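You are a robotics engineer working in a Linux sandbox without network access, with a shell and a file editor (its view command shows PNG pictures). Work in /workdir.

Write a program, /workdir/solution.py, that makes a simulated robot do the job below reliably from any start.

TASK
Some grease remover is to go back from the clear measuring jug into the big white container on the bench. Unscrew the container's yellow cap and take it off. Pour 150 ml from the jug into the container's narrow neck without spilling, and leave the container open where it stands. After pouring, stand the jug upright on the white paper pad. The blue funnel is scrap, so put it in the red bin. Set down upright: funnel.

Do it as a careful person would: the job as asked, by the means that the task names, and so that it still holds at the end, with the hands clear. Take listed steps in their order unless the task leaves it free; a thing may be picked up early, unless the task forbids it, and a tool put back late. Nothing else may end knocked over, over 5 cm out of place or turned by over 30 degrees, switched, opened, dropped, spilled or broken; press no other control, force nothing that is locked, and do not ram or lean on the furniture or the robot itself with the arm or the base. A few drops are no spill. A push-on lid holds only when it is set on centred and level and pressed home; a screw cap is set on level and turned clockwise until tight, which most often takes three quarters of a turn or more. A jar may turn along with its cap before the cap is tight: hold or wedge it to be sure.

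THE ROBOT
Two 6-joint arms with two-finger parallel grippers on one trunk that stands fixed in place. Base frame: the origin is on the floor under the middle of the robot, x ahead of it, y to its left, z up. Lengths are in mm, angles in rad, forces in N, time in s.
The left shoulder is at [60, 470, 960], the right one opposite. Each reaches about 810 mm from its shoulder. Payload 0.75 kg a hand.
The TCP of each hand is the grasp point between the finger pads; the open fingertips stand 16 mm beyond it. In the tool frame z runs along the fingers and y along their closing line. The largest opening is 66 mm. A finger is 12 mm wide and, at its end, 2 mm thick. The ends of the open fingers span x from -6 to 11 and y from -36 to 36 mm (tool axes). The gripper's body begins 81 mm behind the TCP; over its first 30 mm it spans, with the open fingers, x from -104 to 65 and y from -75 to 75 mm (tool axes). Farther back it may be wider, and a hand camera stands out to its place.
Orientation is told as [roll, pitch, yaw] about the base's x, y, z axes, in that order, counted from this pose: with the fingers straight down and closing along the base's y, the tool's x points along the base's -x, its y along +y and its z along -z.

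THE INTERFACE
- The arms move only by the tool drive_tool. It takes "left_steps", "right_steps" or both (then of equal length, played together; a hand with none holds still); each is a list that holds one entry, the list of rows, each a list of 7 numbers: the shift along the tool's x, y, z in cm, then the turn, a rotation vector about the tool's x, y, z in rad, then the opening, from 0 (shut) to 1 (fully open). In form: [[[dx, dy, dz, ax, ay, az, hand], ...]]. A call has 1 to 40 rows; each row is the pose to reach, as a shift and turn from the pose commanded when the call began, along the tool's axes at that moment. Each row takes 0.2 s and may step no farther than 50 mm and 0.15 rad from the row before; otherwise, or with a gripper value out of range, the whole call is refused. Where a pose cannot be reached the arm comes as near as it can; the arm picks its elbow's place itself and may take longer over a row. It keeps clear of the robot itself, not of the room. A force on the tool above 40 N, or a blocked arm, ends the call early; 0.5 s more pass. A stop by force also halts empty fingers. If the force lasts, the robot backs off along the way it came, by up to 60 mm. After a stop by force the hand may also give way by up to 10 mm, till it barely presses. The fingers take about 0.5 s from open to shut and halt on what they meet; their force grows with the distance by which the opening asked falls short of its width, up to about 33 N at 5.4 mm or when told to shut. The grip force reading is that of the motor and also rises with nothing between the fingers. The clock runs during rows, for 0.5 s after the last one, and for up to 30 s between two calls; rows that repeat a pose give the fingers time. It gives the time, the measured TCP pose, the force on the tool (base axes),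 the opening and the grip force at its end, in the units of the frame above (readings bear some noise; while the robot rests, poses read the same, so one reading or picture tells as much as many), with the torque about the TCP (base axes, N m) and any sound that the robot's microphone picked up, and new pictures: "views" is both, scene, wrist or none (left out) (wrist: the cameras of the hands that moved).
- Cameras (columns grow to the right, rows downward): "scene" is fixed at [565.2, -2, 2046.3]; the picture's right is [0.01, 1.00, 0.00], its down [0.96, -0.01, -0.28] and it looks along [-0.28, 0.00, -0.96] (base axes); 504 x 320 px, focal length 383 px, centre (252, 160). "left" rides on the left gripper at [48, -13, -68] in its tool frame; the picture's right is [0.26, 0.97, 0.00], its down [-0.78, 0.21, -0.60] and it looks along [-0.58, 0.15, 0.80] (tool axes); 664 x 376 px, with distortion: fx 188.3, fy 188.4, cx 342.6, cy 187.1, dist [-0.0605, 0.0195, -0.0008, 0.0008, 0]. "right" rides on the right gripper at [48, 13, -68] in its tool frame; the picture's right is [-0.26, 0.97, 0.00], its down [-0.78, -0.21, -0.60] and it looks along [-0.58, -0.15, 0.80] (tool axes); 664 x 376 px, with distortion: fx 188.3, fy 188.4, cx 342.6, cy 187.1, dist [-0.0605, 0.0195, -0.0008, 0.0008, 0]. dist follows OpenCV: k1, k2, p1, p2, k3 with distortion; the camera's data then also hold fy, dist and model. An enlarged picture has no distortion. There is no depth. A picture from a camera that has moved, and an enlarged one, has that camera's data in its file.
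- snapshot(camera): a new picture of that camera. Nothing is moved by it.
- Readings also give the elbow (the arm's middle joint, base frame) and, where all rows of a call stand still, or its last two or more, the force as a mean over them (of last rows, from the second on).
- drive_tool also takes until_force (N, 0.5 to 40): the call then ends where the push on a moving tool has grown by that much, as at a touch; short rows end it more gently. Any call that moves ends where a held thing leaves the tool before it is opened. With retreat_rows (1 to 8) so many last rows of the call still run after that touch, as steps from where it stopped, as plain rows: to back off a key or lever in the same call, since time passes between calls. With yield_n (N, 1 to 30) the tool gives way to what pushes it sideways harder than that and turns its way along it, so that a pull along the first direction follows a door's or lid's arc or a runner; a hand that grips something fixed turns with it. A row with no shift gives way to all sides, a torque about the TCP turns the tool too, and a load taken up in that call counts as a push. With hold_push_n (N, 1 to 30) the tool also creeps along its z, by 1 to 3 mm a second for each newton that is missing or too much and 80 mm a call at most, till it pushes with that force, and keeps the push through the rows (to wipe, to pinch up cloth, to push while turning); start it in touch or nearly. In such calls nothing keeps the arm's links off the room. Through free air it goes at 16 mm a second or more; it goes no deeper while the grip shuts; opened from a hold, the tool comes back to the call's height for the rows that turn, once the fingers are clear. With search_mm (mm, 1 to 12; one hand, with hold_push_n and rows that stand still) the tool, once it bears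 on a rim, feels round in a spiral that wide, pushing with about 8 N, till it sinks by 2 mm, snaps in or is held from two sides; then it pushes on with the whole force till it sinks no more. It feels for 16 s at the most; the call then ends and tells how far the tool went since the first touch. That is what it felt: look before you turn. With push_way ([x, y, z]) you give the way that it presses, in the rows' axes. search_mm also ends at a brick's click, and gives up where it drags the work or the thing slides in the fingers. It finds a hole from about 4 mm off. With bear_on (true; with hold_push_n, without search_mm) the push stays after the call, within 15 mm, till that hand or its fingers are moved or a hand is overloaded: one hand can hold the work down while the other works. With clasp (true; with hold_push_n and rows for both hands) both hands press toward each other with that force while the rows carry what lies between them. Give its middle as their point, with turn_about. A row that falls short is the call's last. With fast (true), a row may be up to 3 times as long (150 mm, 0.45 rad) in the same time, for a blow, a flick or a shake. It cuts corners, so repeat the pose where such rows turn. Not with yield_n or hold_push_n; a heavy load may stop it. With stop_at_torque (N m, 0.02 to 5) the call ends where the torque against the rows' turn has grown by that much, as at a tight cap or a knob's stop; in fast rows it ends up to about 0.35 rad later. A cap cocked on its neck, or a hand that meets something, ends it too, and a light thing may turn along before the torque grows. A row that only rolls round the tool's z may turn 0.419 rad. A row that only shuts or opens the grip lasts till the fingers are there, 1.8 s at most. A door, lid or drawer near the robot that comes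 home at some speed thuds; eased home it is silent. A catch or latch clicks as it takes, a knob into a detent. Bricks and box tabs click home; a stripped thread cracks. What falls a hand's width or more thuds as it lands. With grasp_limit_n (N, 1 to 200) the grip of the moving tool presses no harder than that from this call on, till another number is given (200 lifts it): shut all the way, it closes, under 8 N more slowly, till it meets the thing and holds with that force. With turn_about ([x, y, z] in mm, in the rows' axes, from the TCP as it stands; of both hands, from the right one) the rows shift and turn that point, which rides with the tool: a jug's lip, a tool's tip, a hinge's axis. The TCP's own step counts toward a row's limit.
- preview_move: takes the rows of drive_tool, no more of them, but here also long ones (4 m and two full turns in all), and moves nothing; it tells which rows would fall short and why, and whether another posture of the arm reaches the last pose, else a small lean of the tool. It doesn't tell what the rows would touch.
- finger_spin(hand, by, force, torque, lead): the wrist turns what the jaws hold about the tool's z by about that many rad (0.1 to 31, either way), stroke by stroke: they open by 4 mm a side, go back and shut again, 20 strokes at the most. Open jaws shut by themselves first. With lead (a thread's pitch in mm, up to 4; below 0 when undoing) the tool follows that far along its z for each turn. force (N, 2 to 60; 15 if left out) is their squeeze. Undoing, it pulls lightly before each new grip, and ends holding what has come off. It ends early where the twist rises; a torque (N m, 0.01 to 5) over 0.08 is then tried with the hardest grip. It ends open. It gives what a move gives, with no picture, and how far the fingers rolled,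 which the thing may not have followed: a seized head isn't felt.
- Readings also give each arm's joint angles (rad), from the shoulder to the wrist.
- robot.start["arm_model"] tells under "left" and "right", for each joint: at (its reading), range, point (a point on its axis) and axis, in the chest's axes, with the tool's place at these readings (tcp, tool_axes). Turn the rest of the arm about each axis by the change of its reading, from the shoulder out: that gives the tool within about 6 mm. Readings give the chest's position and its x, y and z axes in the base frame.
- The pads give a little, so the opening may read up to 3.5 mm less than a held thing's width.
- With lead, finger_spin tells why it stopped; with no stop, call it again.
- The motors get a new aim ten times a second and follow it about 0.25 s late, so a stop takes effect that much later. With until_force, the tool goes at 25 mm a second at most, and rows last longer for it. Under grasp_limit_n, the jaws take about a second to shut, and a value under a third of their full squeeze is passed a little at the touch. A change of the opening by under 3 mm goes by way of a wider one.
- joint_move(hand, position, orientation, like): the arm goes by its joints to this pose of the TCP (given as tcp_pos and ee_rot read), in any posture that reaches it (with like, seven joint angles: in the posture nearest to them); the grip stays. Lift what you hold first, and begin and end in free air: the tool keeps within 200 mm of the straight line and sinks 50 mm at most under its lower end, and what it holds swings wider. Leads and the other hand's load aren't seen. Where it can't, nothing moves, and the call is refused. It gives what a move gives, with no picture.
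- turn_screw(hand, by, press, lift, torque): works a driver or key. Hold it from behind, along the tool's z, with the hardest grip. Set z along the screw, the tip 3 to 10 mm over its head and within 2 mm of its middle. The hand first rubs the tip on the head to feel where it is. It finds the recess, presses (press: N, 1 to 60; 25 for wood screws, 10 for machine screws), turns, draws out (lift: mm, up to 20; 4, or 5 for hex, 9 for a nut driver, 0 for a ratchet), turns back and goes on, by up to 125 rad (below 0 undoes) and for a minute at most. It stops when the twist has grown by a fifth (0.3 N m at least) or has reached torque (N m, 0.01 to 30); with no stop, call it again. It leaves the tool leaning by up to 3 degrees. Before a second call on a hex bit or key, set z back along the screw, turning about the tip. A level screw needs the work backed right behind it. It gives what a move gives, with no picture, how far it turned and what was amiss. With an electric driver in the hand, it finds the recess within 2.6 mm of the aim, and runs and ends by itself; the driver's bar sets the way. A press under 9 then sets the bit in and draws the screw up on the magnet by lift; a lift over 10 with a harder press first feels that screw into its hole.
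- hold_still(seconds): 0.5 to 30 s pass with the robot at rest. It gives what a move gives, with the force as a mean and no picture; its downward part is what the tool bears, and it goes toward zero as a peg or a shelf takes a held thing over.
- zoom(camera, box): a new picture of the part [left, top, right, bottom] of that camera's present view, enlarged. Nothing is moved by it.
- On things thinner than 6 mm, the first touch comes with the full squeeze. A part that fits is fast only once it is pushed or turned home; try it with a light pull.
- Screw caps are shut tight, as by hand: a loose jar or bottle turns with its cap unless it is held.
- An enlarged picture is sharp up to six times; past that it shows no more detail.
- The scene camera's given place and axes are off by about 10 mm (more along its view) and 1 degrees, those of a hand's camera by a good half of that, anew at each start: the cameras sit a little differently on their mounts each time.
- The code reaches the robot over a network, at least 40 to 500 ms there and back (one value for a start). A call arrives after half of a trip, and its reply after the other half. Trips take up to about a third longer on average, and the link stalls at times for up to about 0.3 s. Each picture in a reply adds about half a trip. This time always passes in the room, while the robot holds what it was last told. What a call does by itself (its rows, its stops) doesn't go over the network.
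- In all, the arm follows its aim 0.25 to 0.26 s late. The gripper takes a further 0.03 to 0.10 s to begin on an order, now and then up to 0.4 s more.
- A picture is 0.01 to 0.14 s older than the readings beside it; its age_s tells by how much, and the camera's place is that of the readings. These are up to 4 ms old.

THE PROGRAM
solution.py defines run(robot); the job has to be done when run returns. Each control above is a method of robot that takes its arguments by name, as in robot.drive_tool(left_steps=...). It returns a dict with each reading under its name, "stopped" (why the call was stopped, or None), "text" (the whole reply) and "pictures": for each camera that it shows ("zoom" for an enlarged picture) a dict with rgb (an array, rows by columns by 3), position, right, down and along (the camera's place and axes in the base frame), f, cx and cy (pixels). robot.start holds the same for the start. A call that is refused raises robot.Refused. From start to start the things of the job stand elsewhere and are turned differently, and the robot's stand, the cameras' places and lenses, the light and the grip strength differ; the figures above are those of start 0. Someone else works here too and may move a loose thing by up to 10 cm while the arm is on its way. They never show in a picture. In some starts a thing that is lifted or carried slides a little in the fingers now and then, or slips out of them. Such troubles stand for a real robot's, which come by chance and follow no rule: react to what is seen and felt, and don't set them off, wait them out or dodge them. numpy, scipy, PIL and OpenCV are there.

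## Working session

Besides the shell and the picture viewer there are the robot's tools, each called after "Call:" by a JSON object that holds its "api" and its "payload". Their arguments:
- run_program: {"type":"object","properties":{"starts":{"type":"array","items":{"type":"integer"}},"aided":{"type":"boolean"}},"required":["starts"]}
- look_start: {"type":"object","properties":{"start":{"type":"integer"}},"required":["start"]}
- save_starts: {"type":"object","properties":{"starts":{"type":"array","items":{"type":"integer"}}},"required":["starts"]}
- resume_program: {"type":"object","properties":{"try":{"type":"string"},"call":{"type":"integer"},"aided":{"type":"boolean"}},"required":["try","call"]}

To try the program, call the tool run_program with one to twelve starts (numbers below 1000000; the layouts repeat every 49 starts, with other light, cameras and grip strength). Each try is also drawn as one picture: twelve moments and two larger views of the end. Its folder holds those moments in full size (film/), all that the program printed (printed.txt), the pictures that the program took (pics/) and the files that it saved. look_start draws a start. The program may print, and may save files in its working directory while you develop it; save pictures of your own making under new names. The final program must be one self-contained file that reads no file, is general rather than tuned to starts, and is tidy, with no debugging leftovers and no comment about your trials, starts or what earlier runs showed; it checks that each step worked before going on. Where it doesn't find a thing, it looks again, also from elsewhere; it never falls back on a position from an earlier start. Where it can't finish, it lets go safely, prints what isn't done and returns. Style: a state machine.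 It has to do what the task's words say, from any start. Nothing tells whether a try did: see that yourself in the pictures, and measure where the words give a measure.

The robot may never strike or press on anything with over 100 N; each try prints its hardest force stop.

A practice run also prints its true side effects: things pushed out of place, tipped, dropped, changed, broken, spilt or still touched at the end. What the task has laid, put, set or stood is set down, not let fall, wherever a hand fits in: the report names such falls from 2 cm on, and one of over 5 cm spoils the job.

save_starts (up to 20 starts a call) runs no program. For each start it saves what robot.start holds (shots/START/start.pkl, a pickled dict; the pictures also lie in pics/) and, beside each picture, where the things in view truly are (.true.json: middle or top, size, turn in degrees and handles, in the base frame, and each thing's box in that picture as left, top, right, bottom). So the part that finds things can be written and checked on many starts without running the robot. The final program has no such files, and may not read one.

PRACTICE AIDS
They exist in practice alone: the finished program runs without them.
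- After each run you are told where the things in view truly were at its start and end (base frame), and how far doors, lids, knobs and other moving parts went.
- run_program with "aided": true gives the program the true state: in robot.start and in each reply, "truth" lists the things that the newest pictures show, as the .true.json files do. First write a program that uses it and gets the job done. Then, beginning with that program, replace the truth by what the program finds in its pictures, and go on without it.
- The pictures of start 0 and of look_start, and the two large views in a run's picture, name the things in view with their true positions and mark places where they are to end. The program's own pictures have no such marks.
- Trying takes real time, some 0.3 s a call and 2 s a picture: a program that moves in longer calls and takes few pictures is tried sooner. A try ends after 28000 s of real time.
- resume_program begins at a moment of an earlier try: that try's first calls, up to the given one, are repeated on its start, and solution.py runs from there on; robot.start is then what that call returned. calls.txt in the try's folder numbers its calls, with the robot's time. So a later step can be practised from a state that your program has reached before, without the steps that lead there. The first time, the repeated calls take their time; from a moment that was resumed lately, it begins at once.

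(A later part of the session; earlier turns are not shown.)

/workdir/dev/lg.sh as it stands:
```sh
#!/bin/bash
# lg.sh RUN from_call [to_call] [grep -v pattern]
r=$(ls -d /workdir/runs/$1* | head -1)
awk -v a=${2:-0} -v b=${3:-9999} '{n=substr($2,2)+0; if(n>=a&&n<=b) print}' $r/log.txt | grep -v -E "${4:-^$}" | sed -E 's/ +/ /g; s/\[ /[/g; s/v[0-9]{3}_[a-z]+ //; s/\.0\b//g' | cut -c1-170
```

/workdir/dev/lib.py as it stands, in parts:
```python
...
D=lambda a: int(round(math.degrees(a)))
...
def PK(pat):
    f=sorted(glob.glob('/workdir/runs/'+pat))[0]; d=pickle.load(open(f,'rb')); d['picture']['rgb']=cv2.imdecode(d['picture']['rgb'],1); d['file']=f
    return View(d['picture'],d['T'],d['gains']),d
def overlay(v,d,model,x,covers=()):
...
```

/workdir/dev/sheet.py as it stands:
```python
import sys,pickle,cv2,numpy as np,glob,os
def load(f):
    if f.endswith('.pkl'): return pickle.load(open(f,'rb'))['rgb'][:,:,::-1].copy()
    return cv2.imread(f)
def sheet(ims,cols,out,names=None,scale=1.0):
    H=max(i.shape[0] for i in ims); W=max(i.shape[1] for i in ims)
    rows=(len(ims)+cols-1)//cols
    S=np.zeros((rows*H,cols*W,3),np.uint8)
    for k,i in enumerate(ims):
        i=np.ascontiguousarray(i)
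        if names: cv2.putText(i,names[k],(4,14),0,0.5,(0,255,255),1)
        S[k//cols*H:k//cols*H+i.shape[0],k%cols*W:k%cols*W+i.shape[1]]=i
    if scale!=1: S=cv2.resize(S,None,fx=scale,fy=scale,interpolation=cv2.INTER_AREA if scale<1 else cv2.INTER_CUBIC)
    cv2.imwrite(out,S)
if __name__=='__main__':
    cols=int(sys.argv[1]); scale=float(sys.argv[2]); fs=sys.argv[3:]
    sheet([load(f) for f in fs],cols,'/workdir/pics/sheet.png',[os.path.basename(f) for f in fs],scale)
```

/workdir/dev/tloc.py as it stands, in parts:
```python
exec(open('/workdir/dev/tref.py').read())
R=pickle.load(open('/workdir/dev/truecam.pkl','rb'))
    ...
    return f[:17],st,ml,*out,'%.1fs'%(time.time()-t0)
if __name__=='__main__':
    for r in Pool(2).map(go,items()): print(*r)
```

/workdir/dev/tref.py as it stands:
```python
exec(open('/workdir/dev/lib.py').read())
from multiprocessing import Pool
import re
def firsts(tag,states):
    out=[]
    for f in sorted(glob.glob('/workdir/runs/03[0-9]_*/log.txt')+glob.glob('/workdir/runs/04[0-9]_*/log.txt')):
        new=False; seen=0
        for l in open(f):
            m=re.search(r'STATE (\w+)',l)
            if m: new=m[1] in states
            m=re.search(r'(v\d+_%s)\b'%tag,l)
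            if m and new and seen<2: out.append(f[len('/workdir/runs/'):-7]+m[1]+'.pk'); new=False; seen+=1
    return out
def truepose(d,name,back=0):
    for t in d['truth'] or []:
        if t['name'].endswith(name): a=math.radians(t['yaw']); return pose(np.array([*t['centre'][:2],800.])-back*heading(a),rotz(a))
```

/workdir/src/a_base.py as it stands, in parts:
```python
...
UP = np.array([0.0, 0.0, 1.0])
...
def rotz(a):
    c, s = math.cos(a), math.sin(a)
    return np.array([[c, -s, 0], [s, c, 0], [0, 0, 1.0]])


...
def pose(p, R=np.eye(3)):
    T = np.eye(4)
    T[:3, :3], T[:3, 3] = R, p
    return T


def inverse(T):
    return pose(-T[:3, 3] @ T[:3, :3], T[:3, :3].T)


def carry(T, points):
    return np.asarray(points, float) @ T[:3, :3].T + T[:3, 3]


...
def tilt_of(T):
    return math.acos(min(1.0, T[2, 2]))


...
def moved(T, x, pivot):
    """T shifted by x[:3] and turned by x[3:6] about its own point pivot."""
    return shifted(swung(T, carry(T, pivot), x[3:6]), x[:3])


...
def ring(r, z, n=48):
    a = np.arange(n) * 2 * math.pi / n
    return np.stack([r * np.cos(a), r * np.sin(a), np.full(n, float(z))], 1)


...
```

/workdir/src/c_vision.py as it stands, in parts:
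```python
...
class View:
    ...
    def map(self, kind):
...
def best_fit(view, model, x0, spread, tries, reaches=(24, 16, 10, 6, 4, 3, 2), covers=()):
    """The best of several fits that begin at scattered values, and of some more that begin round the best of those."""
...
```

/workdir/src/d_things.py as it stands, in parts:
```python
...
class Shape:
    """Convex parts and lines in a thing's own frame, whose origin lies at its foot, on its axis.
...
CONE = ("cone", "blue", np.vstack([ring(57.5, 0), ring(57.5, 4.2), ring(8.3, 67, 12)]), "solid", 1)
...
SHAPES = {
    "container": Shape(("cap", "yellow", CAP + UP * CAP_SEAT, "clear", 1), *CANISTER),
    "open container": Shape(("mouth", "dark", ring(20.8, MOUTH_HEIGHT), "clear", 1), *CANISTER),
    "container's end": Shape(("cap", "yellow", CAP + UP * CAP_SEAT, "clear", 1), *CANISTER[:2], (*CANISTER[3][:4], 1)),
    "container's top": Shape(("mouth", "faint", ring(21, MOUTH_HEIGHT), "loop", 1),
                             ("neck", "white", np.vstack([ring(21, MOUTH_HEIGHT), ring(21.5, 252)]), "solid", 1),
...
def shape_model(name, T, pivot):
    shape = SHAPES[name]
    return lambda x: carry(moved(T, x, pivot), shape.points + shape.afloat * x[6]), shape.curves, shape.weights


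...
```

```bash
cd /workdir; dev/lg.sh 036_start19 205 250 "examine"; echo; dev/lg.sh 036_start17 207 225 "examine"; ls runs/036_start19/v2[12456]*r*.jpg runs/036_start17/v21*rfun*.jpg;  python3 dev/sheet.py 3 0.8 runs/036_start19/v2[124]*_r*.jpg runs/036_start17/v211*rfun*.jpg
```

```text
 372.3 #205 mv left [359. 361. 960.] err [-0.7 -0.8 -0.7] 0.2deg w 39.1 F [-10.5, 0.1, -1.9] bend 2.07
 373.4 #206 mv left [367. 344. 937.] err [2.1 0.1 0.5] 0.4deg w 39.1 F [1.2, 0.9, 5.8] bend 2.09
 373.4 #207 refine left funnel 0.88 d [3.4 -1.92 2.86] (373 321 796 y-42 t2.8) funnel=[393, 319, 862] y-36 t0
 375.1 #208 mv left [368. 342. 937.] err [-0.6 -0.1 -2.3] 0.2deg w 39.1 F [2.2, 2.2, 5.3] bend 2.10
 376.4 #209 mv left [375. 318. 905.] err [-1.2 1. 0.8] 0.4deg w 39.1 F [1.6, 1.4, 5.3] bend 2.11
 377.9 #210 grip left [375. 317. 904.] err [-1.1 0.4 0.4] 0.3deg w 15.4 F [-2.5, 3.2, 6.9] bend 2.11
 379.8 #211 mv left [375. 316. 943.] err [-1.6 -0.3 -0.6] 0.4deg w 15.4 F [1.7, 0, -9.5] bend 2.04
 379.8 #211 STATE choose cpu 92 real 1659
 379.8 #211 STATE bin_funnel cpu 92 real 1659
 379.8 #211 plan put the funnel in the bin left 3.4
 379.8 #211 plan see into the bin right 0.6
 385.2 #212 mv right [485. -254. 1091.] err [-1.9 2.4 -5.1] 0.8deg w 66 F [-17, -3.6, -5.6] bend 1.27
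 385.2 #213 refine right bin's front 0.82 d [8.88 1.21 36.53] (512 49 837 y-5 t5) bin=[505, 42, 804] y0 tNone bin=[505, 42, 862] y0 t0
 391.8 #214 mv left [501. 100. 1074.] err [0.7 1. -2.7] 0.3deg w 15.4 F [-13.1, 8.2, -2.9] bend 1.18
 391.8 #215 refine right bin's front 0.80 d [-0.82 0.88 1.1 ] (511 50 838 y-5 t5) bin=[505, 42, 804] y0 tNone bin=[505, 42, 862] y0 t0
 391.8 #216 refine right funnel's cone 0.42 d [28.19 17.24 -2.16] (551 75 1008 y-54 t12.8) funnel=[518, 81, 1050] y-42 t24
 394.4 #217 mv left [477. 79. 1069.] err [3.1 0.3 -9.6] 1.2deg w 15.4 F [16.6, -9.2, 1] bend 1.24
 395.3 #218 mv left [472. 78. 1079.] err [-1.9 -0.7 -0.3] 0.5deg w 15.4 F [16.9, -8.7, 0.8] bend 1.24
 395.3 #219 refine right bin's front 0.80 d [-1.2 0.61 0.19] (511 49 837 y-4 t5) bin=[505, 42, 804] y0 tNone bin=[505, 42, 862] y0 t0
 395.3 #220 refine right funnel's cone 0.17 d [-3.75 -3.12 0.12] (517 52 1012 y-54 t15) funnel=[489, 60, 1054] y-43 t24
 395.3 #220 SETBACK the funnel does not show in the hand
 395.3 #220 STATE survey cpu 96 real 1703
 401.5 #221 mv right [244. -627. 1156.] err [-3.6 0.9 1.3] 0.5deg w 66 F [7.5, -5.8, 8.7] bend 1.51
 401.5 #221 plan hold the load aside left 1.4
 408.2 #222 mv left [478. 566. 1126.] err [-2.5 1.7 6.1] 0.5deg w 15.4 F [1.8, 0.9, -7.4] bend 1.49
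 408.2 #229 STATE choose cpu 104 real 1745
 408.2 #229 STATE bin_funnel cpu 104 real 1745
 408.2 #229 plan put the funnel in the bin left 10.7
 408.2 #229 plan see into the bin right 0.8
 427.4 #231 mv right [518. -251. 1090.] err [-1.1 3.6 -5.8] 1.0deg w 66 F [-19.9, -1.9, -7.5] bend 1.01
 427.4 #232 refine right bin's front 0.81 d [16.8 2.64 38.59] (521 50 839 y-5 t4.5) bin=[505, 42, 804] y0 tNone
 436.2 #233 mv left [479. 102. 1073.] err [-2.4 -3.5 -6.1] 0.8deg w 15.4 F [-16.8, 7.3, -5.2] bend 0.96
 436.2 #234 refine right bin's front 0.80 d [-1.39 -1.02 -1.99] (519 49 837 y-5 t4.3) bin=[505, 42, 804] y0 tNone bin=[505, 42, 862] y0 t0
 436.2 #235 refine right funnel's cone 0.56 d [-25.55 -34.24 14.18] (501 37 1023 y-73 t17.3) funnel=[485, 77, 1049] y-64 t24
 439.2 #236 mv left [507. 142. 1064.] err [2.2 1.4 0.8] 0.5deg w 15.4 F [-18, 4.9, -3.7] bend 0.94
 439.2 #237 refine right bin's front 0.80 d [-1.36 -1.06 -1.31] (519 49 837 y-5 t4.4) bin=[505, 42, 804] y0 tNone bin=[505, 42, 862] y0 t0
 439.2 #238 refine right funnel's cone 0.54 d [-2.68 -13.7 -1.22] (531 61 1015 y-73 t14.9) funnel=[513, 117, 1039] y-63 t25
 441.4 #239 mv left [505. 150. 1038.] err [0.1 0.8 -1.6] 0.2deg w 15.4 F [1.3, 0.1, 4.7] bend 0.99
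 441.4 #240 refine right bin's front 0.79 d [-2.26 -1.08 -1.31] (518 49 837 y-5 t4.4) bin=[505, 42, 804] y0 tNone bin=[505, 42, 862] y0 t0
 441.4 #241 refine right funnel's cone 0.60 d [1.3 25.15 1.55] (531 102 987 y-73 t13) funnel=[513, 128, 1009] y-64 t20
 443.8 #242 mv left [503. 114. 1021.] err [-2.3 -4.5 6.9] 0.4deg w 15.4 F [-14.9, 7.1, 1] bend 0.94
 444.7 #243 mv left [506. 117. 1019.] err [0.5 -1.6 5.4] 0.7deg w 15.4 F [-0.6, -3.1, 8.5] bend 0.94
 445.6 #244 mv left [506. 121. 1015.] err [0.5 1.1 -0.1] 0.4deg w 15.6 F [4.2, -4.4, 9] bend 0.94
 445.6 #245 refine right bin's front 0.54 d [-1.28 4.42 18.88] (519 53 858 y-4 t4.1) bin=[505, 43, 816] y0 tNone bin=[505, 49, 874] y0 t6
 445.6 #245 SETBACK the bin is not where it was
 445.6 #245 STATE survey cpu 109 real 1800
 455.9 #247 mv right [246. -625. 1156.] err [-1.6 3.8 1.1] 0.8deg w 66 F [8.1, -6, 9.2] bend 1.51
 455.9 #247 plan hold the load aside left 1.5
 466 #249 mv left [317. 566. 1118.] err [-2.8 2. -2.4] 0.7deg w 15.6 F [3.9, 8, 6.9] bend 1.88

 333.3 #209 STATE choose cpu 73 real 1638
 333.3 #209 STATE take_funnel cpu 73 real 1638
 333.3 #209 plan take the funnel left 8.9
 357.1 #210 mv left [372. 295. 960.] err [3.7 0.1 -1.7] 0.7deg w 39.9 F [2, 0.9, 6.2] bend 1.80
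 357.1 #211 refine left funnel 0.01 d [1.45 -6.01 2.5 ] (353 232 803 y-90 t0.8) funnel=[435, 271, 862] y-83 t0
 357.1 #211 SETBACK the funnel is not where it was
 357.1 #211 STATE survey cpu 83 real 1683
 363 #212 mv left [249. 628. 1156.] err [1. -0.7 1.1] 0.5deg w 39.9 F [2.6, 0.6, -8.5] bend 1.49
 363 #221 STATE choose cpu 92 real 1733
 363 #221 STATE take_funnel cpu 93 real 1733
 363 #221 plan take the funnel left 10.8
 389.6 #223 mv left [398. 329. 961.] err [-1.1 0.3 -0.3] 0.4deg w 39.9 F [1.1, 0.4, 4.4] bend 2.16
 389.6 #224 refine left funnel 0.85 d [-2. -3.5 2.99] (430 276 803 y-80 t3.9) funnel=[435, 271, 862] y-83 t0
 392.1 #225 mv left [403. 324. 962.] err [-0.3 -0.2 0.2] 0.4deg w 39.9 F [-12.2, 2.3, -0.4] bend 2.15
runs/036_start17/v211_rfunnel.jpg
runs/036_start19/v213_rbinsfront.jpg
runs/036_start19/v215_rbinsfront.jpg
runs/036_start19/v216_rfunnelscone.jpg
runs/036_start19/v219_rbinsfront.jpg
runs/036_start19/v220_rfunnelscone.jpg
runs/036_start19/v224_container.jpg
runs/036_start19/v225_opencontainer.jpg
runs/036_start19/v240_rbinsfront.jpg
runs/036_start19/v241_rfunnelscone.jpg
runs/036_start19/v245_rbinsfront.jpg
runs/036_start19/v251_container.jpg
runs/036_start19/v252_opencontainer.jpg
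runs/036_start19/v258_rbinsfront.jpg
runs/036_start19/v260_rbinsfront.jpg
runs/036_start19/v261_rfunnelscone.jpg
runs/036_start19/v264_rbinsfront.jpg
runs/036_start19/v265_rfunnelscone.jpg
runs/036_start19/v269_container.jpg
```

View /workdir/pics/sheet.png

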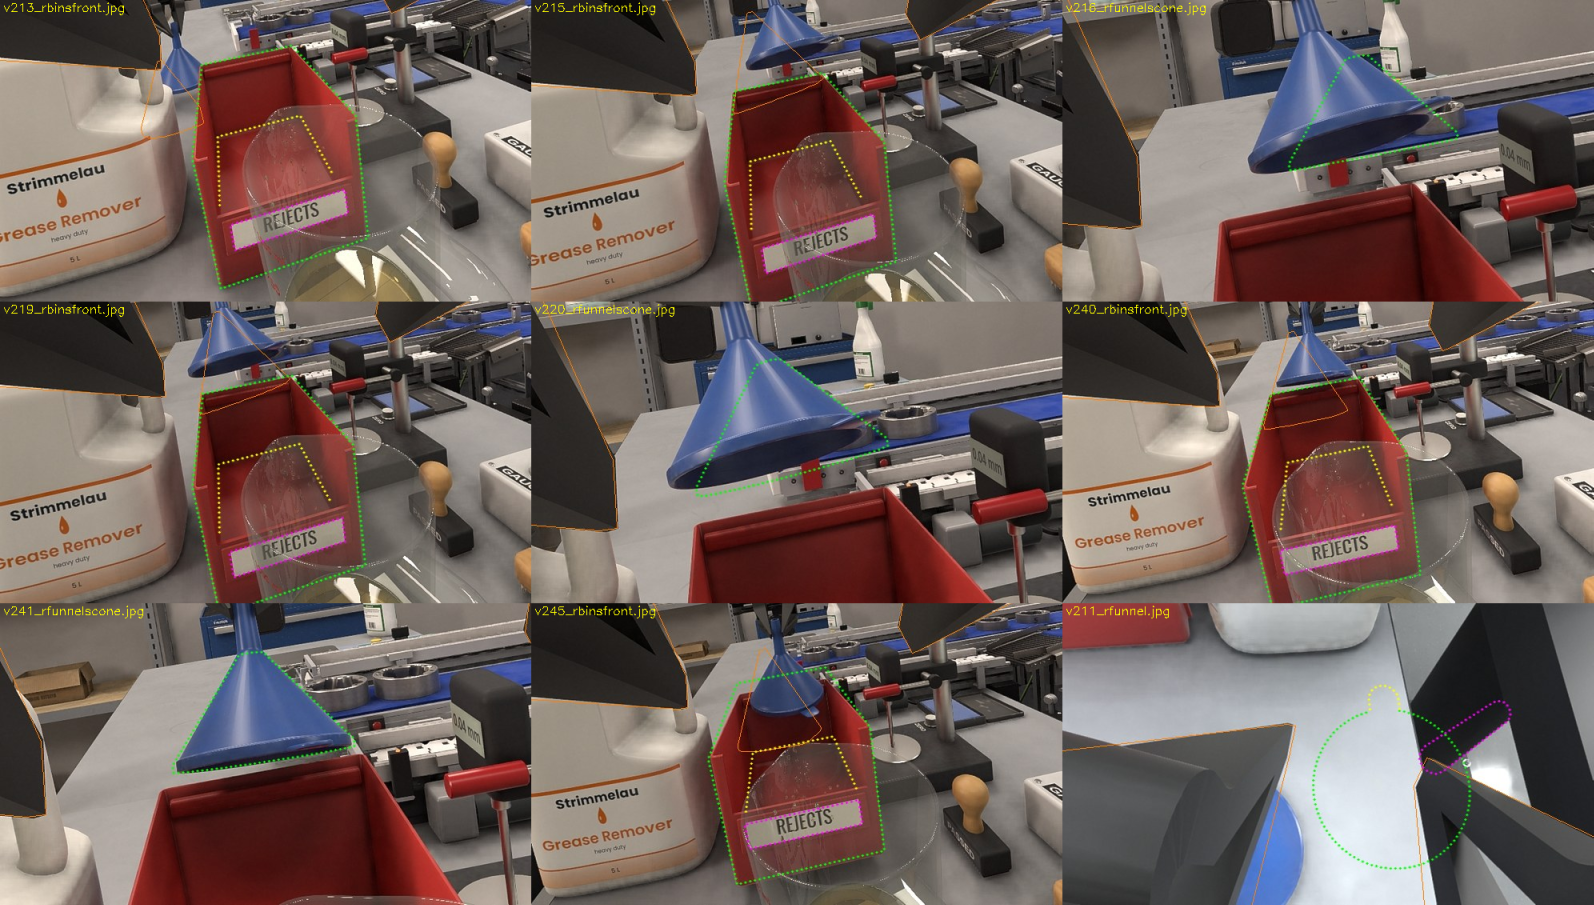

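```bash
cd /workdir; cat > dev/tfun.py <<'E'
exec(open('/workdir/dev/tref.py').read())
SP=("spout", "blue", np.vstack([ring(8.3, 67, 12), ring(6.2, 100, 12)]), "solid", 0.3)
TAB=SHAPES['funnel'].parts[1]
SHAPES['a']=Shape(CONE); SHAPES['b']=Shape(CONE,SP,TAB[:4]+(0.15,))
SHAPES['c']=Shape(CONE,SP,TAB[:4]+(0.15,),("mouth","faint",ring(57.5,0),"loop",0.3))
SHAPES['d']=Shape(("cone","edge")+CONE[2:],("spout","edge")+SP[2:],("tab","edge")+TAB[2:4]+(0.15,))
def items():
    out=[]
    for f in sorted(glob.glob('/workdir/runs/03[456]_*/log.txt')):
        n=0;b=None; run=f[len('/workdir/runs/'):-7]
        for l in open(f):
            m=re.search(r'(v\d+_rbinsfront)',l)
            if m: b=run+m[1]+'.pk'
            m=re.search(r'(v\d+_rfunnelscone)',l)
            if m:
                if n==0 or ('036_start19' in run and n<5): out.append((b,run+m[1]+'.pk'))
                n+=1
    return out
VARS=eval(sys.argv[1])
def go(it):
    vb,db=PK(it[0]); v,d=PK(it[1]); tb=[t for t in d['truth'] if t['name'].endswith('bin') and 'top' in t]; tf=[t for t in d['truth'] if t['name']=='funnel']
    if not tb or not tf: return it[1][:17],'no truth'
    B=pose([*tb[0]['top'][:2],800],rotz(math.radians(tb[0]['yaw'])))
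    sc,x=best_fit(vb,shape_model("bin's front",db['guess'],UP*70),np.zeros(7),[3]*3+[.005]*3+[0],6,(16,10,6,4,3,2),db['covers']); frame=moved(db['guess'],x,UP*70)@inverse(B)
    out=[]
    for name,sway,tries,reaches in VARS:
        sc,x=best_fit(v,shape_model(name,d['guess'],UP*100),np.zeros(7),[15]*3+[sway]*3+[0],tries,reaches,d['covers']); S=inverse(frame)@moved(d['guess'],x,UP*100)
        out.append('%.2f %-14s t%3d'%(sc,(carry(S,[10,0,62.5])-tf[0]['centre']).round().astype(int),D(tilt_of(S))-tf[0]['tilt']))
        cv2.imwrite('/tmp/f_%s_%s.png'%(it[1][:17].replace('/','_'),name),overlay(v,d,shape_model(name,d['guess'],UP*100),x,d['covers']))
    return '%-17s'%it[1][:16],'t%2d'%tf[0]['tilt'],*out
if __name__=='__main__':
    for r in Pool(2).map(go,items()): print(*r,sep=' | ')
E
time python3 dev/tfun.py "[(n,s,36,(40,24,16,10,6,4,3,2)) for n,s in (('a',.025),('a',.08),('b',.08),('c',.08),('d',.08))]"
```

```text
034_start0/v230_  | t19 | 0.52 [ 2 -1 -3]     t  1 | 0.71 [-1 -4 -1]     t -7 | 0.67 [ 0 -3 -1]     t -7 | 0.57 [ -1 -12  -3]  t  0 | 0.74 [  0 -18  -2]  t  0
034_start10/v241  | t21 | 0.58 [ 1 -1 -4]     t  0 | 0.76 [ 0 -5 -2]     t-12 | 0.68 [ 0 -5 -2]     t-12 | 0.52 [ 1 -6 -3]     t  0 | 0.92 [ 0 -8 -2]     t-12
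034_start11/v259  | t20 | 0.59 [-2 -5 -2]     t  0 | 0.59 [-1 -5 -2]     t  0 | 0.60 [ -2 -10  -2]  t -1 | 0.57 [-1  0 -1]     t  2 | 0.66 [ -2 -11  -3]  t -1
034_start2/v304_  | t20 | 0.55 [ 0 -2 -4]     t -2 | 0.61 [ 0 -3 -4]     t -2 | 0.56 [-1  9 -5]     t -8 | 0.50 [ -2 -17  -2]  t -2 | 0.72 [ 0  0 -5]     t -6
034_start26/v290  | t20 | 0.60 [ 2 -1 -5]     t  0 | 0.62 [ 2 -1 -5]     t  0 | 0.55 [ 2  1 -6]     t -1 | 0.55 [ 1 -6 -5]     t  0 | 0.66 [ 0  5 -6]     t  0
034_start30/v349  | t19 | 0.56 [ 1 -2 -4]     t -1 | 0.61 [ 3 -2 -3]     t -1 | 0.60 [ 0 -2 -3]     t -1 | 0.50 [  0 -10  -2]  t  0 | 0.83 [ 0 29 -6]     t  0
034_start7/v246_  | t17 | 0.56 [ 1 -5 -4]     t  2 | 0.61 [-1 -6 -3]     t -1 | 0.49 [ 0 -8 -3]     t  2 | 0.53 [ 1  2 -5]     t  4 | 0.66 [ 0 29 -7]     t  0
034_start8/v323_  | t25 | 0.65 [-1  7 -5]     t  0 | 0.65 [-1  8 -5]     t  0 | 0.69 [ -1 -11  -1]  t-21 | 0.54 [-1 -2 -4]     t -1 | 0.65 [ 0 -2 -3]     t  0
034_start9/v299_  | t17 | 0.66 [ 0  3 -6]     t -1 | 0.67 [ 0  3 -6]     t -1 | 0.58 [ 0 -2 -7]     t  6 | 0.60 [-1 -2 -7]     t  6 | 0.69 [ 2 -1 -7]     t  6
035_start12/v234  | t21 | 0.69 [ 0  9 -3]     t -5 | 0.80 [ 0 -4 -2]     t-10 | 0.73 [ 0 -6 -2]     t -9 | 0.70 [ -2 -12  -1]  t -8 | 0.87 [ -1 -10  -1]  t -9
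035_start13/v476  | t20 | 0.59 [ 1  1 -4]     t  1 | 0.76 [ 0 -2  0]     t -8 | 0.56 [ 1 -2 -3]     t  1 | 0.56 [ 1 -8 -2]     t  0 | 0.75 [  2 -21   1]  t -1
035_start14/v232  | t20 | 0.55 [ 1 -1 -4]     t  0 | 0.74 [-1  3 -1]     t -9 | 0.58 [-1  2 -1]     t -8 | 0.54 [ 4  7 -7]     t -1 | 0.74 [ 1 -2 -4]     t  0
035_start15/v233  | t20 | 0.79 [ 1 -3 -4]     t -1 | 0.82 [ 1 -3 -4]     t -1 | 0.56 [ 1 -3 -4]     t -1 | 0.38 [  0 -12  -2]  t -1 | 0.65 [ 0 -2 -4]     t -2
035_start16/v214  | t21 | 0.76 [-1  0 -4]     t -6 | 0.78 [-1  1 -4]     t -6 | 0.71 [-1 -6 -3]     t -5 | 0.56 [ -1 -20  -2]  t -2 | 0.86 [-1 -9 -3]     t -5
035_start20/v228  | t20 | 0.54 [ 0 -1 -4]     t  0 | 0.75 [ 0  1 -4]     t-10 | 0.65 [ 0 -9 -3]     t -7 | 0.51 [ 0 -7 -3]     t -1 | 0.84 [ -1 -11  -3]  t -8
035_start6/v277_  | t20 | 0.60 [ 1  2 -4]     t  0 | 0.73 [ 1  1 -3]     t -7 | 0.67 [ 1  0 -3]     t -6 | 0.54 [  2 -18  -1]  t -3 | 0.82 [ 2 -9 -2]     t -5
036_start17/v235  | t21 | 0.69 [ 3  4 -4]     t -4 | 0.81 [ 1  0 -3]     t -7 | 0.69 [ 2  1 -3]     t -7 | 0.64 [  2 -10  -2]  t -5 | 0.83 [  3 -10  -1]  t -6
036_start18/v220  | t19 | 0.70 [-1  4 -4]     t -3 | 0.73 [ 1  4 -4]     t -5 | 0.68 [ 0  3 -4]     t -5 | 0.59 [ 1 10 -4]     t -8 | 0.78 [ 0 -8 -2]     t -4
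036_start19/v216  | t24 | 0.41 [ 16  -8 -14]  t -8 | 0.39 [ 14 -14 -12]  t -8 | 0.53 [ 0  0 -5]     t  0 | 0.53 [ 0 -1 -5]     t  0 | 0.83 [ -2 -12  -2]  t-15
036_start19/v220  | t24 | 0.57 [ 1  6 -5]     t  1 | 0.58 [ 1  6 -5]     t  1 | 0.55 [ 0  0 -4]     t  0 | 0.56 [ 0 -2 -4]     t  0 | 0.62 [ 12  19 -15]  t-11
036_start19/v235  | t24 | 0.55 [ 1 -1 -4]     t  0 | 0.59 [ 1  1 -4]     t  1 | 0.75 [  1 -30   0]  t-12 | 0.54 [-3 42 -4]     t-10 | 0.59 [  8  30 -19]  t-11
036_start19/v238  | t25 | 0.57 [  0 -51   1]  t -9 | 0.70 [  0 -10  -2]  t-21 | 0.57 [  0 -49   1]  t -8 | 0.54 [  1 -55   1]  t-10 | 0.67 [  0 -36   0]  t -6
036_start19/v241  | t20 | 0.75 [-1  1 -3]     t -7 | 0.82 [-1  1 -3]     t -8 | 0.69 [-1  1 -3]     t -7 | 0.64 [ -1 -13  -1]  t -5 | 0.77 [  2 -31   6]  t -6
036_start21/v220  | t19 | 0.64 [ 1 -6 -3]     t  0 | 0.66 [ 1 -5 -3]     t  0 | 0.65 [ 2 -2 -3]     t -2 | 0.63 [ 1  8 -4]     t -3 | 0.72 [ 1 -4 -1]     t -3
036_start22/v220  | t16 | 0.58 [ 0  0 -6]     t  4 | 0.66 [ 0 -1 -4]     t -1 | 0.56 [ 0 -6 -4]     t  4 | 0.58 [  0 -10  -2]  t  5 | 0.72 [ 2 12 -1]     t  3
036_start23/v253  | t17 | 0.59 [  2 -15   0]  t  1 | 0.61 [  3 -15   0]  t  1 | 0.63 [  2 -16   1]  t  0 | 0.64 [ 0 -3 -2]     t -3 | 0.72 [ 2 -9  1]     t -2
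036_start24/v199  | t19 | 0.65 [ 1 -8 -1]     t -2 | 0.66 [ 1 -6 -1]     t -2 | 0.53 [ 2 -6 -1]     t -2 | 0.54 [ 1  7 -2]     t -7 | 0.69 [  2 -12   2]  t -4
036_start25/v199  | t25 | 0.56 [ -3 -29   0]  t -5 | 0.63 [ 1  8 -6]     t  1 | 0.63 [ -2 -19  -1]  t -4 | 0.60 [ 0 -2 -4]     t -1 | 0.74 [ -1 -18  -1]  t -2
036_start27/v227  | t16 | 0.59 [  1 -10  -2]  t  1 | 0.62 [ 2 -7 -2]     t  0 | 0.60 [-2 11 -4]     t -4 | 0.58 [ 0  4 -3]     t -3 | 0.56 [ 0 -8  2]     t  5
036_start28/v342  | t19 | 0.64 [ 0 -3 -3]     t -1 | 0.65 [-1 -7 -2]     t -1 | 0.52 [  0 -11   0]  t -1 | 0.59 [-2  4 -3]     t -3 | 0.66 [ 0 -6  1]     t -2
036_start29/v222  | t20 | 0.60 [ 0 -3 -3]     t -3 | 0.64 [ 0  1 -4]     t -3 | 0.59 [ 0  0 -3]     t -6 | 0.50 [-2  2 -2]     t  3 | 0.78 [ 0 -7 -2]     t -4
036_start32/v259  | t22 | 0.60 [-1 -6 -4]     t  1 | 0.69 [ 0 -5 -2]     t -1 | 0.56 [-2 -8 -2]     t -1 | 0.57 [ -2 -17  -1]  t  0 | 0.69 [ -1 -15   1]  t  4
real	1m42.916s
user	3m14.548s
sys	0m0.499s
```

```bash
cd /workdir; ls; wc -l src/*; cat dev/build.sh; ls runs | tail -5; ls -d 0* 2>/dev/null | tail
```

```text
dev
pics
runs
shots
solution.py
src
start0
  225 src/a_base.py
   67 src/b_jug.py
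  173 src/c_vision.py
  224 src/d_things.py
  180 src/e_room.py
  254 src/f_plan.py
  163 src/g_arm.py
  112 src/h_eyes.py
  145 src/i_pour.py
  403 src/j_job.py
 1946 total
#!/bin/bash
# build.sh final | build.sh dev [stop states] [max setbacks]
cd /workdir; cat src/*.py > solution.py
if [ "$1" != final ]; then cat dev/harness.py >> solution.py; echo "STOP_AT = '$2'.split(); MAX_SETBACKS = ${3:-99}; SKIP = '$4'.split()" >> solution.py; fi
python3 -m py_compile solution.py && wc -l solution.py; rm -rf __pycache__
036_start25
036_start27
036_start28
036_start29
036_start32
```

```bash
cd /workdir; cat src/j_job.py
```

```text
# ---------------------------------------------------------------- the state machine

TASKS = {"open": "the cap is not off the container", "pour": f"{AMOUNT:.0f} ml are not poured",
         "stand": "the jug is not on the pad", "scrap": "the funnel is not upright in the bin"}
WIDTHS = {"container": (17, 29), "cap": (41, 51), "jug": (2, 14), "bow": (15, 25), "funnel": (2, 18)}
OVERVIEWS = [("right", (330, -330, 1250), (450, -250, BENCH)), ("left", (330, 330, 1250), (450, 200, BENCH))]
UNSCREWED, THREAD_RISE = 5.1, 0.6
SHORTFALL = 8.0
STEEP_BIAS = 10.0  # the level reads so many ml too low in a steeply tilted jug
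ATTEMPTS = 5


class Job:
    """Each state is a method that does one step, checks it and names the next state."""

    def __init__(self, robot):
        self.room = Room()
        self.link = Link(robot, self.room)
        self.arms = {side: Arm(self.link, side) for side in OTHER}
        self.eyes = Eyes(self.link)
        self.done, self.failures, self.task = set(), dict.fromkeys([*TASKS, None], 0), "open"
        self.holder = self.turner = None
        self.origins = {}
        self.poured, self.full = 0.0, None

    # ------------------------------------------------------------ shared steps

    def need(self, *names):
        for name in names:
            if name not in self.room.poses():
                raise Setback(f"the {name} was not found")

    def park(self, side):
        """Takes an arm out of the way. An empty hand first opens and draws back from whatever it is at."""
        arm = self.arms[side]
        if arm.load:
            arm.travel(best(waiting_places(self.room, side), "hold the load aside").path[0])
            return
        if np.abs(arm.q - PARK).max() < 0.1:
            return
        if arm.opening == 0:
            arm.grip(min(1.0, (arm.width + 24) / 66))
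        if self.room.gaps(side, arm.q[None], arm.opening).min() < 12:
            ways = (trace(side, line(arm.pose, shifted(backed(arm.pose, back), UP * up)), arm.q)
                    for back, up in ((65, 0), (55, 25), (35, 45), (0, 50)))
            ways = [Q for Q in ways if Q is not None and np.abs(np.diff(Q, axis=0)).max() < 1]
            if ways:
                arm.follow(max(ways, key=lambda Q: np.minimum(self.room.gaps(side, Q, arm.opening).min(1), 10).mean()), STEADY)
        arm.travel(PARK)

    def seek(self, name, *shapes):
        """Looks for a thing from above, then with the hands' cameras. Gives the shape in which it shows."""
        known = self.room.things.get(name)
        for camera, eye, target in [("scene", None, None)] + OVERVIEWS:
            if camera != "scene":
                if self.arms[camera].load:
                    continue
                self.arms[camera].travel(ik(camera, gaze(camera, np.array(eye, float), np.array(target), 0))[0])
            found = self.eyes.find(camera, shapes, known)
            if camera != "scene":
                self.park(camera)
            if found:
                self.room.things[name] = found[1]
                return found[0]
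        self.room.things.pop(name, None)
        return None

    def close_in(self, plan, name, opening, look, vantage=None):
        """Goes to a grasp once two looks agree; look(guess, reach) gives the score and the pose of the thing.

        The hand looks from just behind the grasp, or else from the vantage, a pose in the thing's frame.
        """
        arm, T = self.arms[plan.side], self.room.things[name]
        arm.travel(plan.path[0], opening)
        for k, reach in enumerate((18.0, 7.0, 6.0, 6.0)):
            before, (score, T) = T, look(T, reach)
            if score < (0.22 if k else 0.35):
                break
            grasp = T @ plan.grip
            if k and apart(before @ plan.grip, grasp) < 12:
                arm.settle(backed(grasp, 45))
                arm.settle(grasp)
                return T
            if vantage is None:
                arm.move(backed(grasp, 75))
                arm.settle(backed(grasp, 45))
            else:
                arm.move(T @ vantage)
        raise Setback(f"the {name} is not where it was")

    def clasp(self, arm, part):
        arm.grip(0.0)
        self.check_grip(arm, part)

    def check_grip(self, arm, part):
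        if not WIDTHS[part][0] < arm.width < WIDTHS[part][1]:
            raise Setback(f"the {arm.side} hand does not have the {part}")

    def pick_up(self, arm, load, T, height):
        """Lifts the thing that stands at T."""
        del self.room.things[load.name]
        arm.load, self.origins[load.name] = load, T
        arm.move(shifted(T @ load.grip, UP * height), pace=GENTLE, free=False)
        self.check_grip(arm, load.name)

    def let_go(self, arm, opening):
        name, at = arm.load.name, self.room.poses()[arm.load.name]
        self.room.things[name], arm.load = pose([*at[:2, 3], BENCH], rotz(yaw_of(at))), None
        arm.grip(opening)

    def see_jug_over_pad(self, J):
        """Looks from above at the pad and at the jug in the hand, which is thought to be at J.

        Corrects how the jug is thought to lie in the hand, and gives how far it is from the middle of the pad.
        """
        arm, pad = self.arms["right"], self.room.things["pad"]
        score, seen_pad = self.eyes.examine("scene", "pad", pad, yaws=(0,))
        if score < LOOKS["pad"].good or apart(seen_pad, pad) > 15:
            raise Setback("the pad is not where it was")
        for by in np.vstack([np.zeros(3), ring(35, 0, 5)]):
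            score, seen = self.eyes.examine("scene", "jug", shifted(J, by), yaws=(0,))
            if score > 0.85 * LOOKS["jug"].good:
                off = (seen[:3, 3] - seen_pad[:3, 3]) * [1, 1, 0]
                at = pose(pad[:3, 3] + off + UP * (J[2, 3] - pad[2, 3]), self.room.poses()["jug"][:3, :3])
                arm.load = arm.load._replace(grip=inverse(at) @ arm.pose)
                return np.linalg.norm(off)
        raise Setback("the jug does not show over the pad")

    def see_funnel_over_bin(self, seen_bin, reach):
        """Corrects where the funnel is thought to be in the hand, by the right camera's view of it and the bin."""
        arm, F = self.arms["left"], self.room.poses()["funnel"]
        self.check_grip(arm, "funnel")
        score, B = self.eyes.refine("right", "bin's front", seen_bin, UP * 70, 190, 3.0, 0.005)
        if score < 0.4 or apart(B, seen_bin) > 12:
            raise Setback("the bin is not where it was")
        frame = seen_bin @ inverse(self.room.things["bin"])
        score, T = self.eyes.refine("right", "funnel's cone", frame @ F, UP * 10, 90, reach, 0.025)
        if score < 0.4:
            raise Setback("the funnel does not show in the hand")
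        arm.load = arm.load._replace(grip=inverse(pose(carry(inverse(frame), T[:3, 3]), F[:3, :3])) @ arm.pose)

    # ------------------------------------------------------------ states

    def survey(self):
        """Parks the arms, the empty one first, finds all things anew and sees what is done."""
        for side in sorted(OTHER, key=lambda side: bool(self.room.loads[side])):
            self.park(side)
        self.eyes.look_over()
        held = {load.name for load in self.room.loads.values() if load}
        is_open = self.seek("container", "container", "open container") == "open container"
        self.done = {"open"} if is_open and "cap" not in held else set()
        for name in ("jug", "pad", "funnel", "bin") + ("cap",) * ("open" in self.done):
            if name not in held:
                self.seek(name, name)
        if self.poured > AMOUNT - SHORTFALL:
            self.done.add("pour")
        for task, name, under, half_sizes in (("stand", "jug", "pad", (35, 18)), ("scrap", "funnel", "bin", (30, 75))):
            if {name, under} <= set(self.room.things):
                at = carry(inverse(self.room.things[under]), self.room.things[name][:3, 3])
                self.done |= {task} if np.all(np.abs(at[:2]) < half_sizes) else set()
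        return "choose"

    def choose(self):
        """The next state, by what the hands hold and by what is still to do."""
        open_tasks = [task for task in TASKS if task not in self.done and self.failures[task] < ATTEMPTS]
        if "open" not in self.done:
            open_tasks = [task for task in open_tasks if task not in ("pour", "stand")]
        held = next((load.name for load in self.room.loads.values() if load), None)
        task = next(iter(open_tasks), None)
        if task != self.task:
            self.task, self.room.whim = task, 0.0
        if held:
            return {("cap", "open"): "lay_cap", ("jug", "pour"): "pour", ("jug", "stand"): "stand_jug",
                    ("funnel", "scrap"): "bin_funnel"}.get((held, self.task), "put_back")
        return {"open": "hold_container", "pour": "take_jug", "stand": "take_jug", "scrap": "take_funnel", None: "end"}[self.task]

    def hold_container(self):
        self.need("container")
        plan = plan_opening(self.room)
        self.holder, self.turner = self.arms[plan.side], self.arms[OTHER[plan.side]]
        self.close_in(plan, "container", BAR_OPENING,
                      lambda T, reach: self.eyes.refine(plan.side, "container's end", T, np.array([50.0, 0, 215]), 100, reach))
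        self.clasp(self.holder, "container")
        return "unscrew_cap"

    def unscrew_cap(self):
        """Turns the cap stroke by stroke.

        The arm's readings are off by another amount at each end of a stroke; a stroke in the air measures this drift.
        """
        arm = self.turner
        plan = best(strokes(self.room, arm.side), "turn the cap")
        R = (self.room.things["container"] @ plan.grip)[:3, :3]
        cap = carry(self.room.things["container"], UP * CAP_SEAT)
        arm.travel(plan.path[0], 1.0)

        def look(reach):
            score, T = self.eyes.refine(arm.side, "cap", pose(cap), UP * 11, 45 + reach, reach)
            if score < 0.5:
                raise Setback("the cap is not where it was")
            return carry(T, UP * 11) - UP * 11

        cap = look(14.0)
        air = stroke_poses(hovering(pose(cap + UP * CAP_GRIP, R)), cap, plan.extra)
        arm.settle(air[0])
        arm.follow(arm.path(air), TURNING)
        at_end = look(14.0)
        arm.follow(arm.path(air[::-1]))
        cap = look(6.0)
        drift = at_end - cap
        for turned in np.arange(plan.extra, 3 * UNSCREWED, plan.extra):
            grasp = pose(cap + UP * CAP_GRIP, R)
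            arm.settle(grasp)
            self.clasp(arm, "cap")
            self.check_grip(self.holder, "container")
            arc = stroke_poses(grasp, cap, plan.extra)
            arc = [shifted(T, t * (drift + UP * THREAD_RISE * plan.extra)) for T, t in zip(arc, np.linspace(0, 1, len(arc)))]
            arm.follow(arm.path(arc), TURNING, free=False)
            self.check_grip(arm, "cap")
            if turned >= UNSCREWED and self.lift_cap(arm, arc[-1]):
                arm.load = Load("cap", shifted(grasp, -cap), 1.2)
                self.origins["cap"] = arc[-1] @ inverse(arm.load.grip)
                return "release_container"
            arm.grip(1.0)
            arm.follow(arm.path(arc[::-1]), free=False)
            cap = look(6.0)
        raise Setback("the cap does not come off")

    def lift_cap(self, arm, T):
        """Pulls lightly; a cap that is free comes along."""
        before = arm.pose[2, 3]
        arm.move(shifted(T, UP * 22), pace=GENTLE, free=False)
        if arm.pose[2, 3] - before < 11:
            arm.move(T, pace=GENTLE, free=False)
            return False
        arm.move(shifted(backed(T, 15), UP * 38), pace=GENTLE)
        self.check_grip(arm, "cap")
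        return True

    def release_container(self):
        self.park(self.holder.side)
        return "lay_cap"

    def lay_cap(self):
        arm = self.turner
        plan = best(cap_places(self.room, arm.side, self.eyes.bare), "lay the cap down")
        arm.travel(plan.path[0])
        self.check_grip(arm, "cap")
        arm.lower(fk(arm.side, plan.path[-1]), -3.0)
        self.let_go(arm, 0.9)
        return "survey"

    def take_jug(self):
        self.need("container", "jug", "pad")
        grasps = ranked(handle_grasps(self.room))
        plans = ranked(jug_jobs(self.room)) if self.task == "pour" else grasps
        if not plans or (grasps[0].cost > 6 and ranked(jug_turns(self.room))):
            return "swivel_jug"
        arm, readings = self.arms["right"], []

        def look(T, reach):
            score, T, ml = self.eyes.gauge(T, reach)
            readings.append((score, ml))
            self.room.ml = max(readings)[1]
            return score, T

        J = self.close_in(plans[0], "jug", HANDLE_OPENING, look, JUG_NEAR_LOOK)
        self.clasp(arm, "jug")
        self.pick_up(arm, Load("jug", sagged(plans[0].grip), JUG_CARRY_TILT), J, 60)
        return "choose"

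    def swivel_jug(self):
        """Turns the standing jug by its handle till the handle is easy to take."""
        plan, arm = best(jug_turns(self.room), "take the jug"), self.arms["right"]
        J = self.close_in(plan, "jug", BOW_OPENING,
                          lambda T, reach: self.eyes.refine("right", "jug", T, np.array([20.0, 0, 125]), 85 + reach, reach),
                          overlooking(plan.grip, 175))
        self.clasp(arm, "bow")
        arm.follow(arm.path(stroke_poses(fk("right", arm.goal), carry(J, UP * 131), plan.extra)), STEADY, free=False)
        self.room.things["jug"] = self.room.things["jug"] @ pose([0, 0, 0], rotz(plan.extra))
        self.failures[self.task] += 0.5
        return "survey"

    def pour(self):
        self.need("container")
        arm = self.arms["right"]
        plan = best(pours(self.room, arm.load, arm.q), "pour")
        azimuth, lookout = plan.extra
        self.arms["left"].travel(lookout)
        pour = Pour(self.eyes, arm, self.arms["left"], azimuth, self.room.ml)
        arm.travel(plan.path[0])
        self.check_grip(arm, "jug")
        try:
            pour.see_neck()
            pour.see_jug(20.0)
            pour.measure()
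            self.full = self.full or pour.ml
            for _ in range(3):
                if self.full - pour.ml < AMOUNT - SHORTFALL:
                    pour.dispense(self.full - AMOUNT - STEEP_BIAS)
                    pour.measure()
        finally:
            self.room.ml, self.poured = pour.ml, (self.full or pour.ml) - pour.ml
            arm.load = arm.load._replace(grip=pose(arm.load.grip[:3, 3], pour.grip[:3, :3]))
        if self.poured < AMOUNT - SHORTFALL:
            raise Setback("too little has been poured")
        self.done.add("pour")
        self.park("left")
        return "choose"

    def stand_jug(self):
        self.need("pad")
        arm = self.arms["right"]
        plan = best(jug_places(self.room, arm.load, arm.q), "stand the jug on the pad")
        arm.travel(plan.path[0])
        self.check_grip(arm, "jug")
        arm.settle(shifted(plan.extra @ arm.load.grip, UP * 50))
        self.see_jug_over_pad(self.room.poses()["jug"])
        for _ in range(3):
            arm.lower(plan.extra @ arm.load.grip)
            if self.see_jug_over_pad(plan.extra) < 10:
                break
            arm.move(shifted(arm.pose, UP * 35), pace=GENTLE, free=False)
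        else:
            raise Setback("the jug does not come down on the middle of the pad")
        self.let_go(arm, HANDLE_OPENING)
        arm.move(backed(arm.pose, 60))
        self.failures["stand"] += 1
        return "survey"

    def take_funnel(self):
        self.need("funnel", "bin")
        plan, arm = best(funnel_jobs(self.room), "take the funnel"), self.arms["left"]
        F = self.close_in(plan, "funnel", SPOUT_OPENING, lambda T, reach: self.eyes.refine("left", "funnel", T, UP * 45, 90, reach))
        self.clasp(arm, "funnel")
        self.pick_up(arm, Load("funnel", plan.grip, 0.8), F, 40)
        return "choose"

    def bin_funnel(self):
        self.need("bin")
        arm = self.arms["left"]
        plan = best(funnel_places(self.room, arm.load, arm.q), "put the funnel in the bin")
        self.arms["right"].travel(best(bin_lookouts(self.room), "see into the bin").path[0], 1.0)
        score, seen_bin = self.eyes.refine("right", "bin's front", self.room.things["bin"], UP * 70, 190, 22.0)
        if score < 0.5:
            raise Setback("the bin is not where it was")
        arm.travel(plan.path[0])
        self.see_funnel_over_bin(seen_bin, 18.0)
        for F in plan.extra[:3]:
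            for _ in range(4):
                arm.settle(F @ arm.load.grip)
                self.see_funnel_over_bin(seen_bin, 5.0)
                if abs((self.room.poses()["funnel"][:3, 3] - F[:3, 3]) @ self.room.things["bin"][:3, 0]) < 4:
                    break
            else:
                raise Setback("the funnel does not come to rest over the bin")
        arm.move(*(F @ arm.load.grip for F in plan.extra[3:5]), pace=GENTLE)
        arm.lower(plan.extra[-1] @ arm.load.grip)
        self.let_go(arm, 0.4)
        arm.move(shifted(backed(arm.pose, 30), UP * 20))
        self.failures["scrap"] += 1
        return "survey"

    def put_back(self):
        """Sets a load down where it was taken from."""
        arm = next(arm for arm in self.arms.values() if arm.load)
        T = self.origins[arm.load.name] @ arm.load.grip
        paths = traces(arm.side, line(shifted(T, UP * 60), T))
        arm.travel(best((Plan(np.abs(Q[0] - arm.q).max(), arm.side, T, Q) for Q in paths), "put the load back").path[0])
        arm.lower(T)
        self.let_go(arm, min(1.0, (arm.width + 24) / 66))
        return "survey"

    def recover(self, trouble):
        """Counts a setback and forgets a load that has left the hand."""
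        print(f"Setback: {trouble}")
        self.failures[self.task] += 1
        self.room.whim = min(self.room.whim + 1.5, 4.0)
        for arm in self.arms.values():
            if arm.load and arm.width < WIDTHS[arm.load.name][0]:
                self.let_go(arm, 0.5)
        return "survey" if self.failures[self.task] < 2 * ATTEMPTS else "end"

    def report(self):
        for task, complaint in TASKS.items():
            if task not in self.done:
                print(f"Not done: {complaint}")
        print(f"Poured {self.poured:.0f} ml")


def run(robot):
    job = Job(robot)
    state = "survey"
    for _ in range(150):
        try:
            state = getattr(job, state)()
        except Setback as trouble:
            state = job.recover(trouble)
        if state == "end":
            break
    job.report()
```

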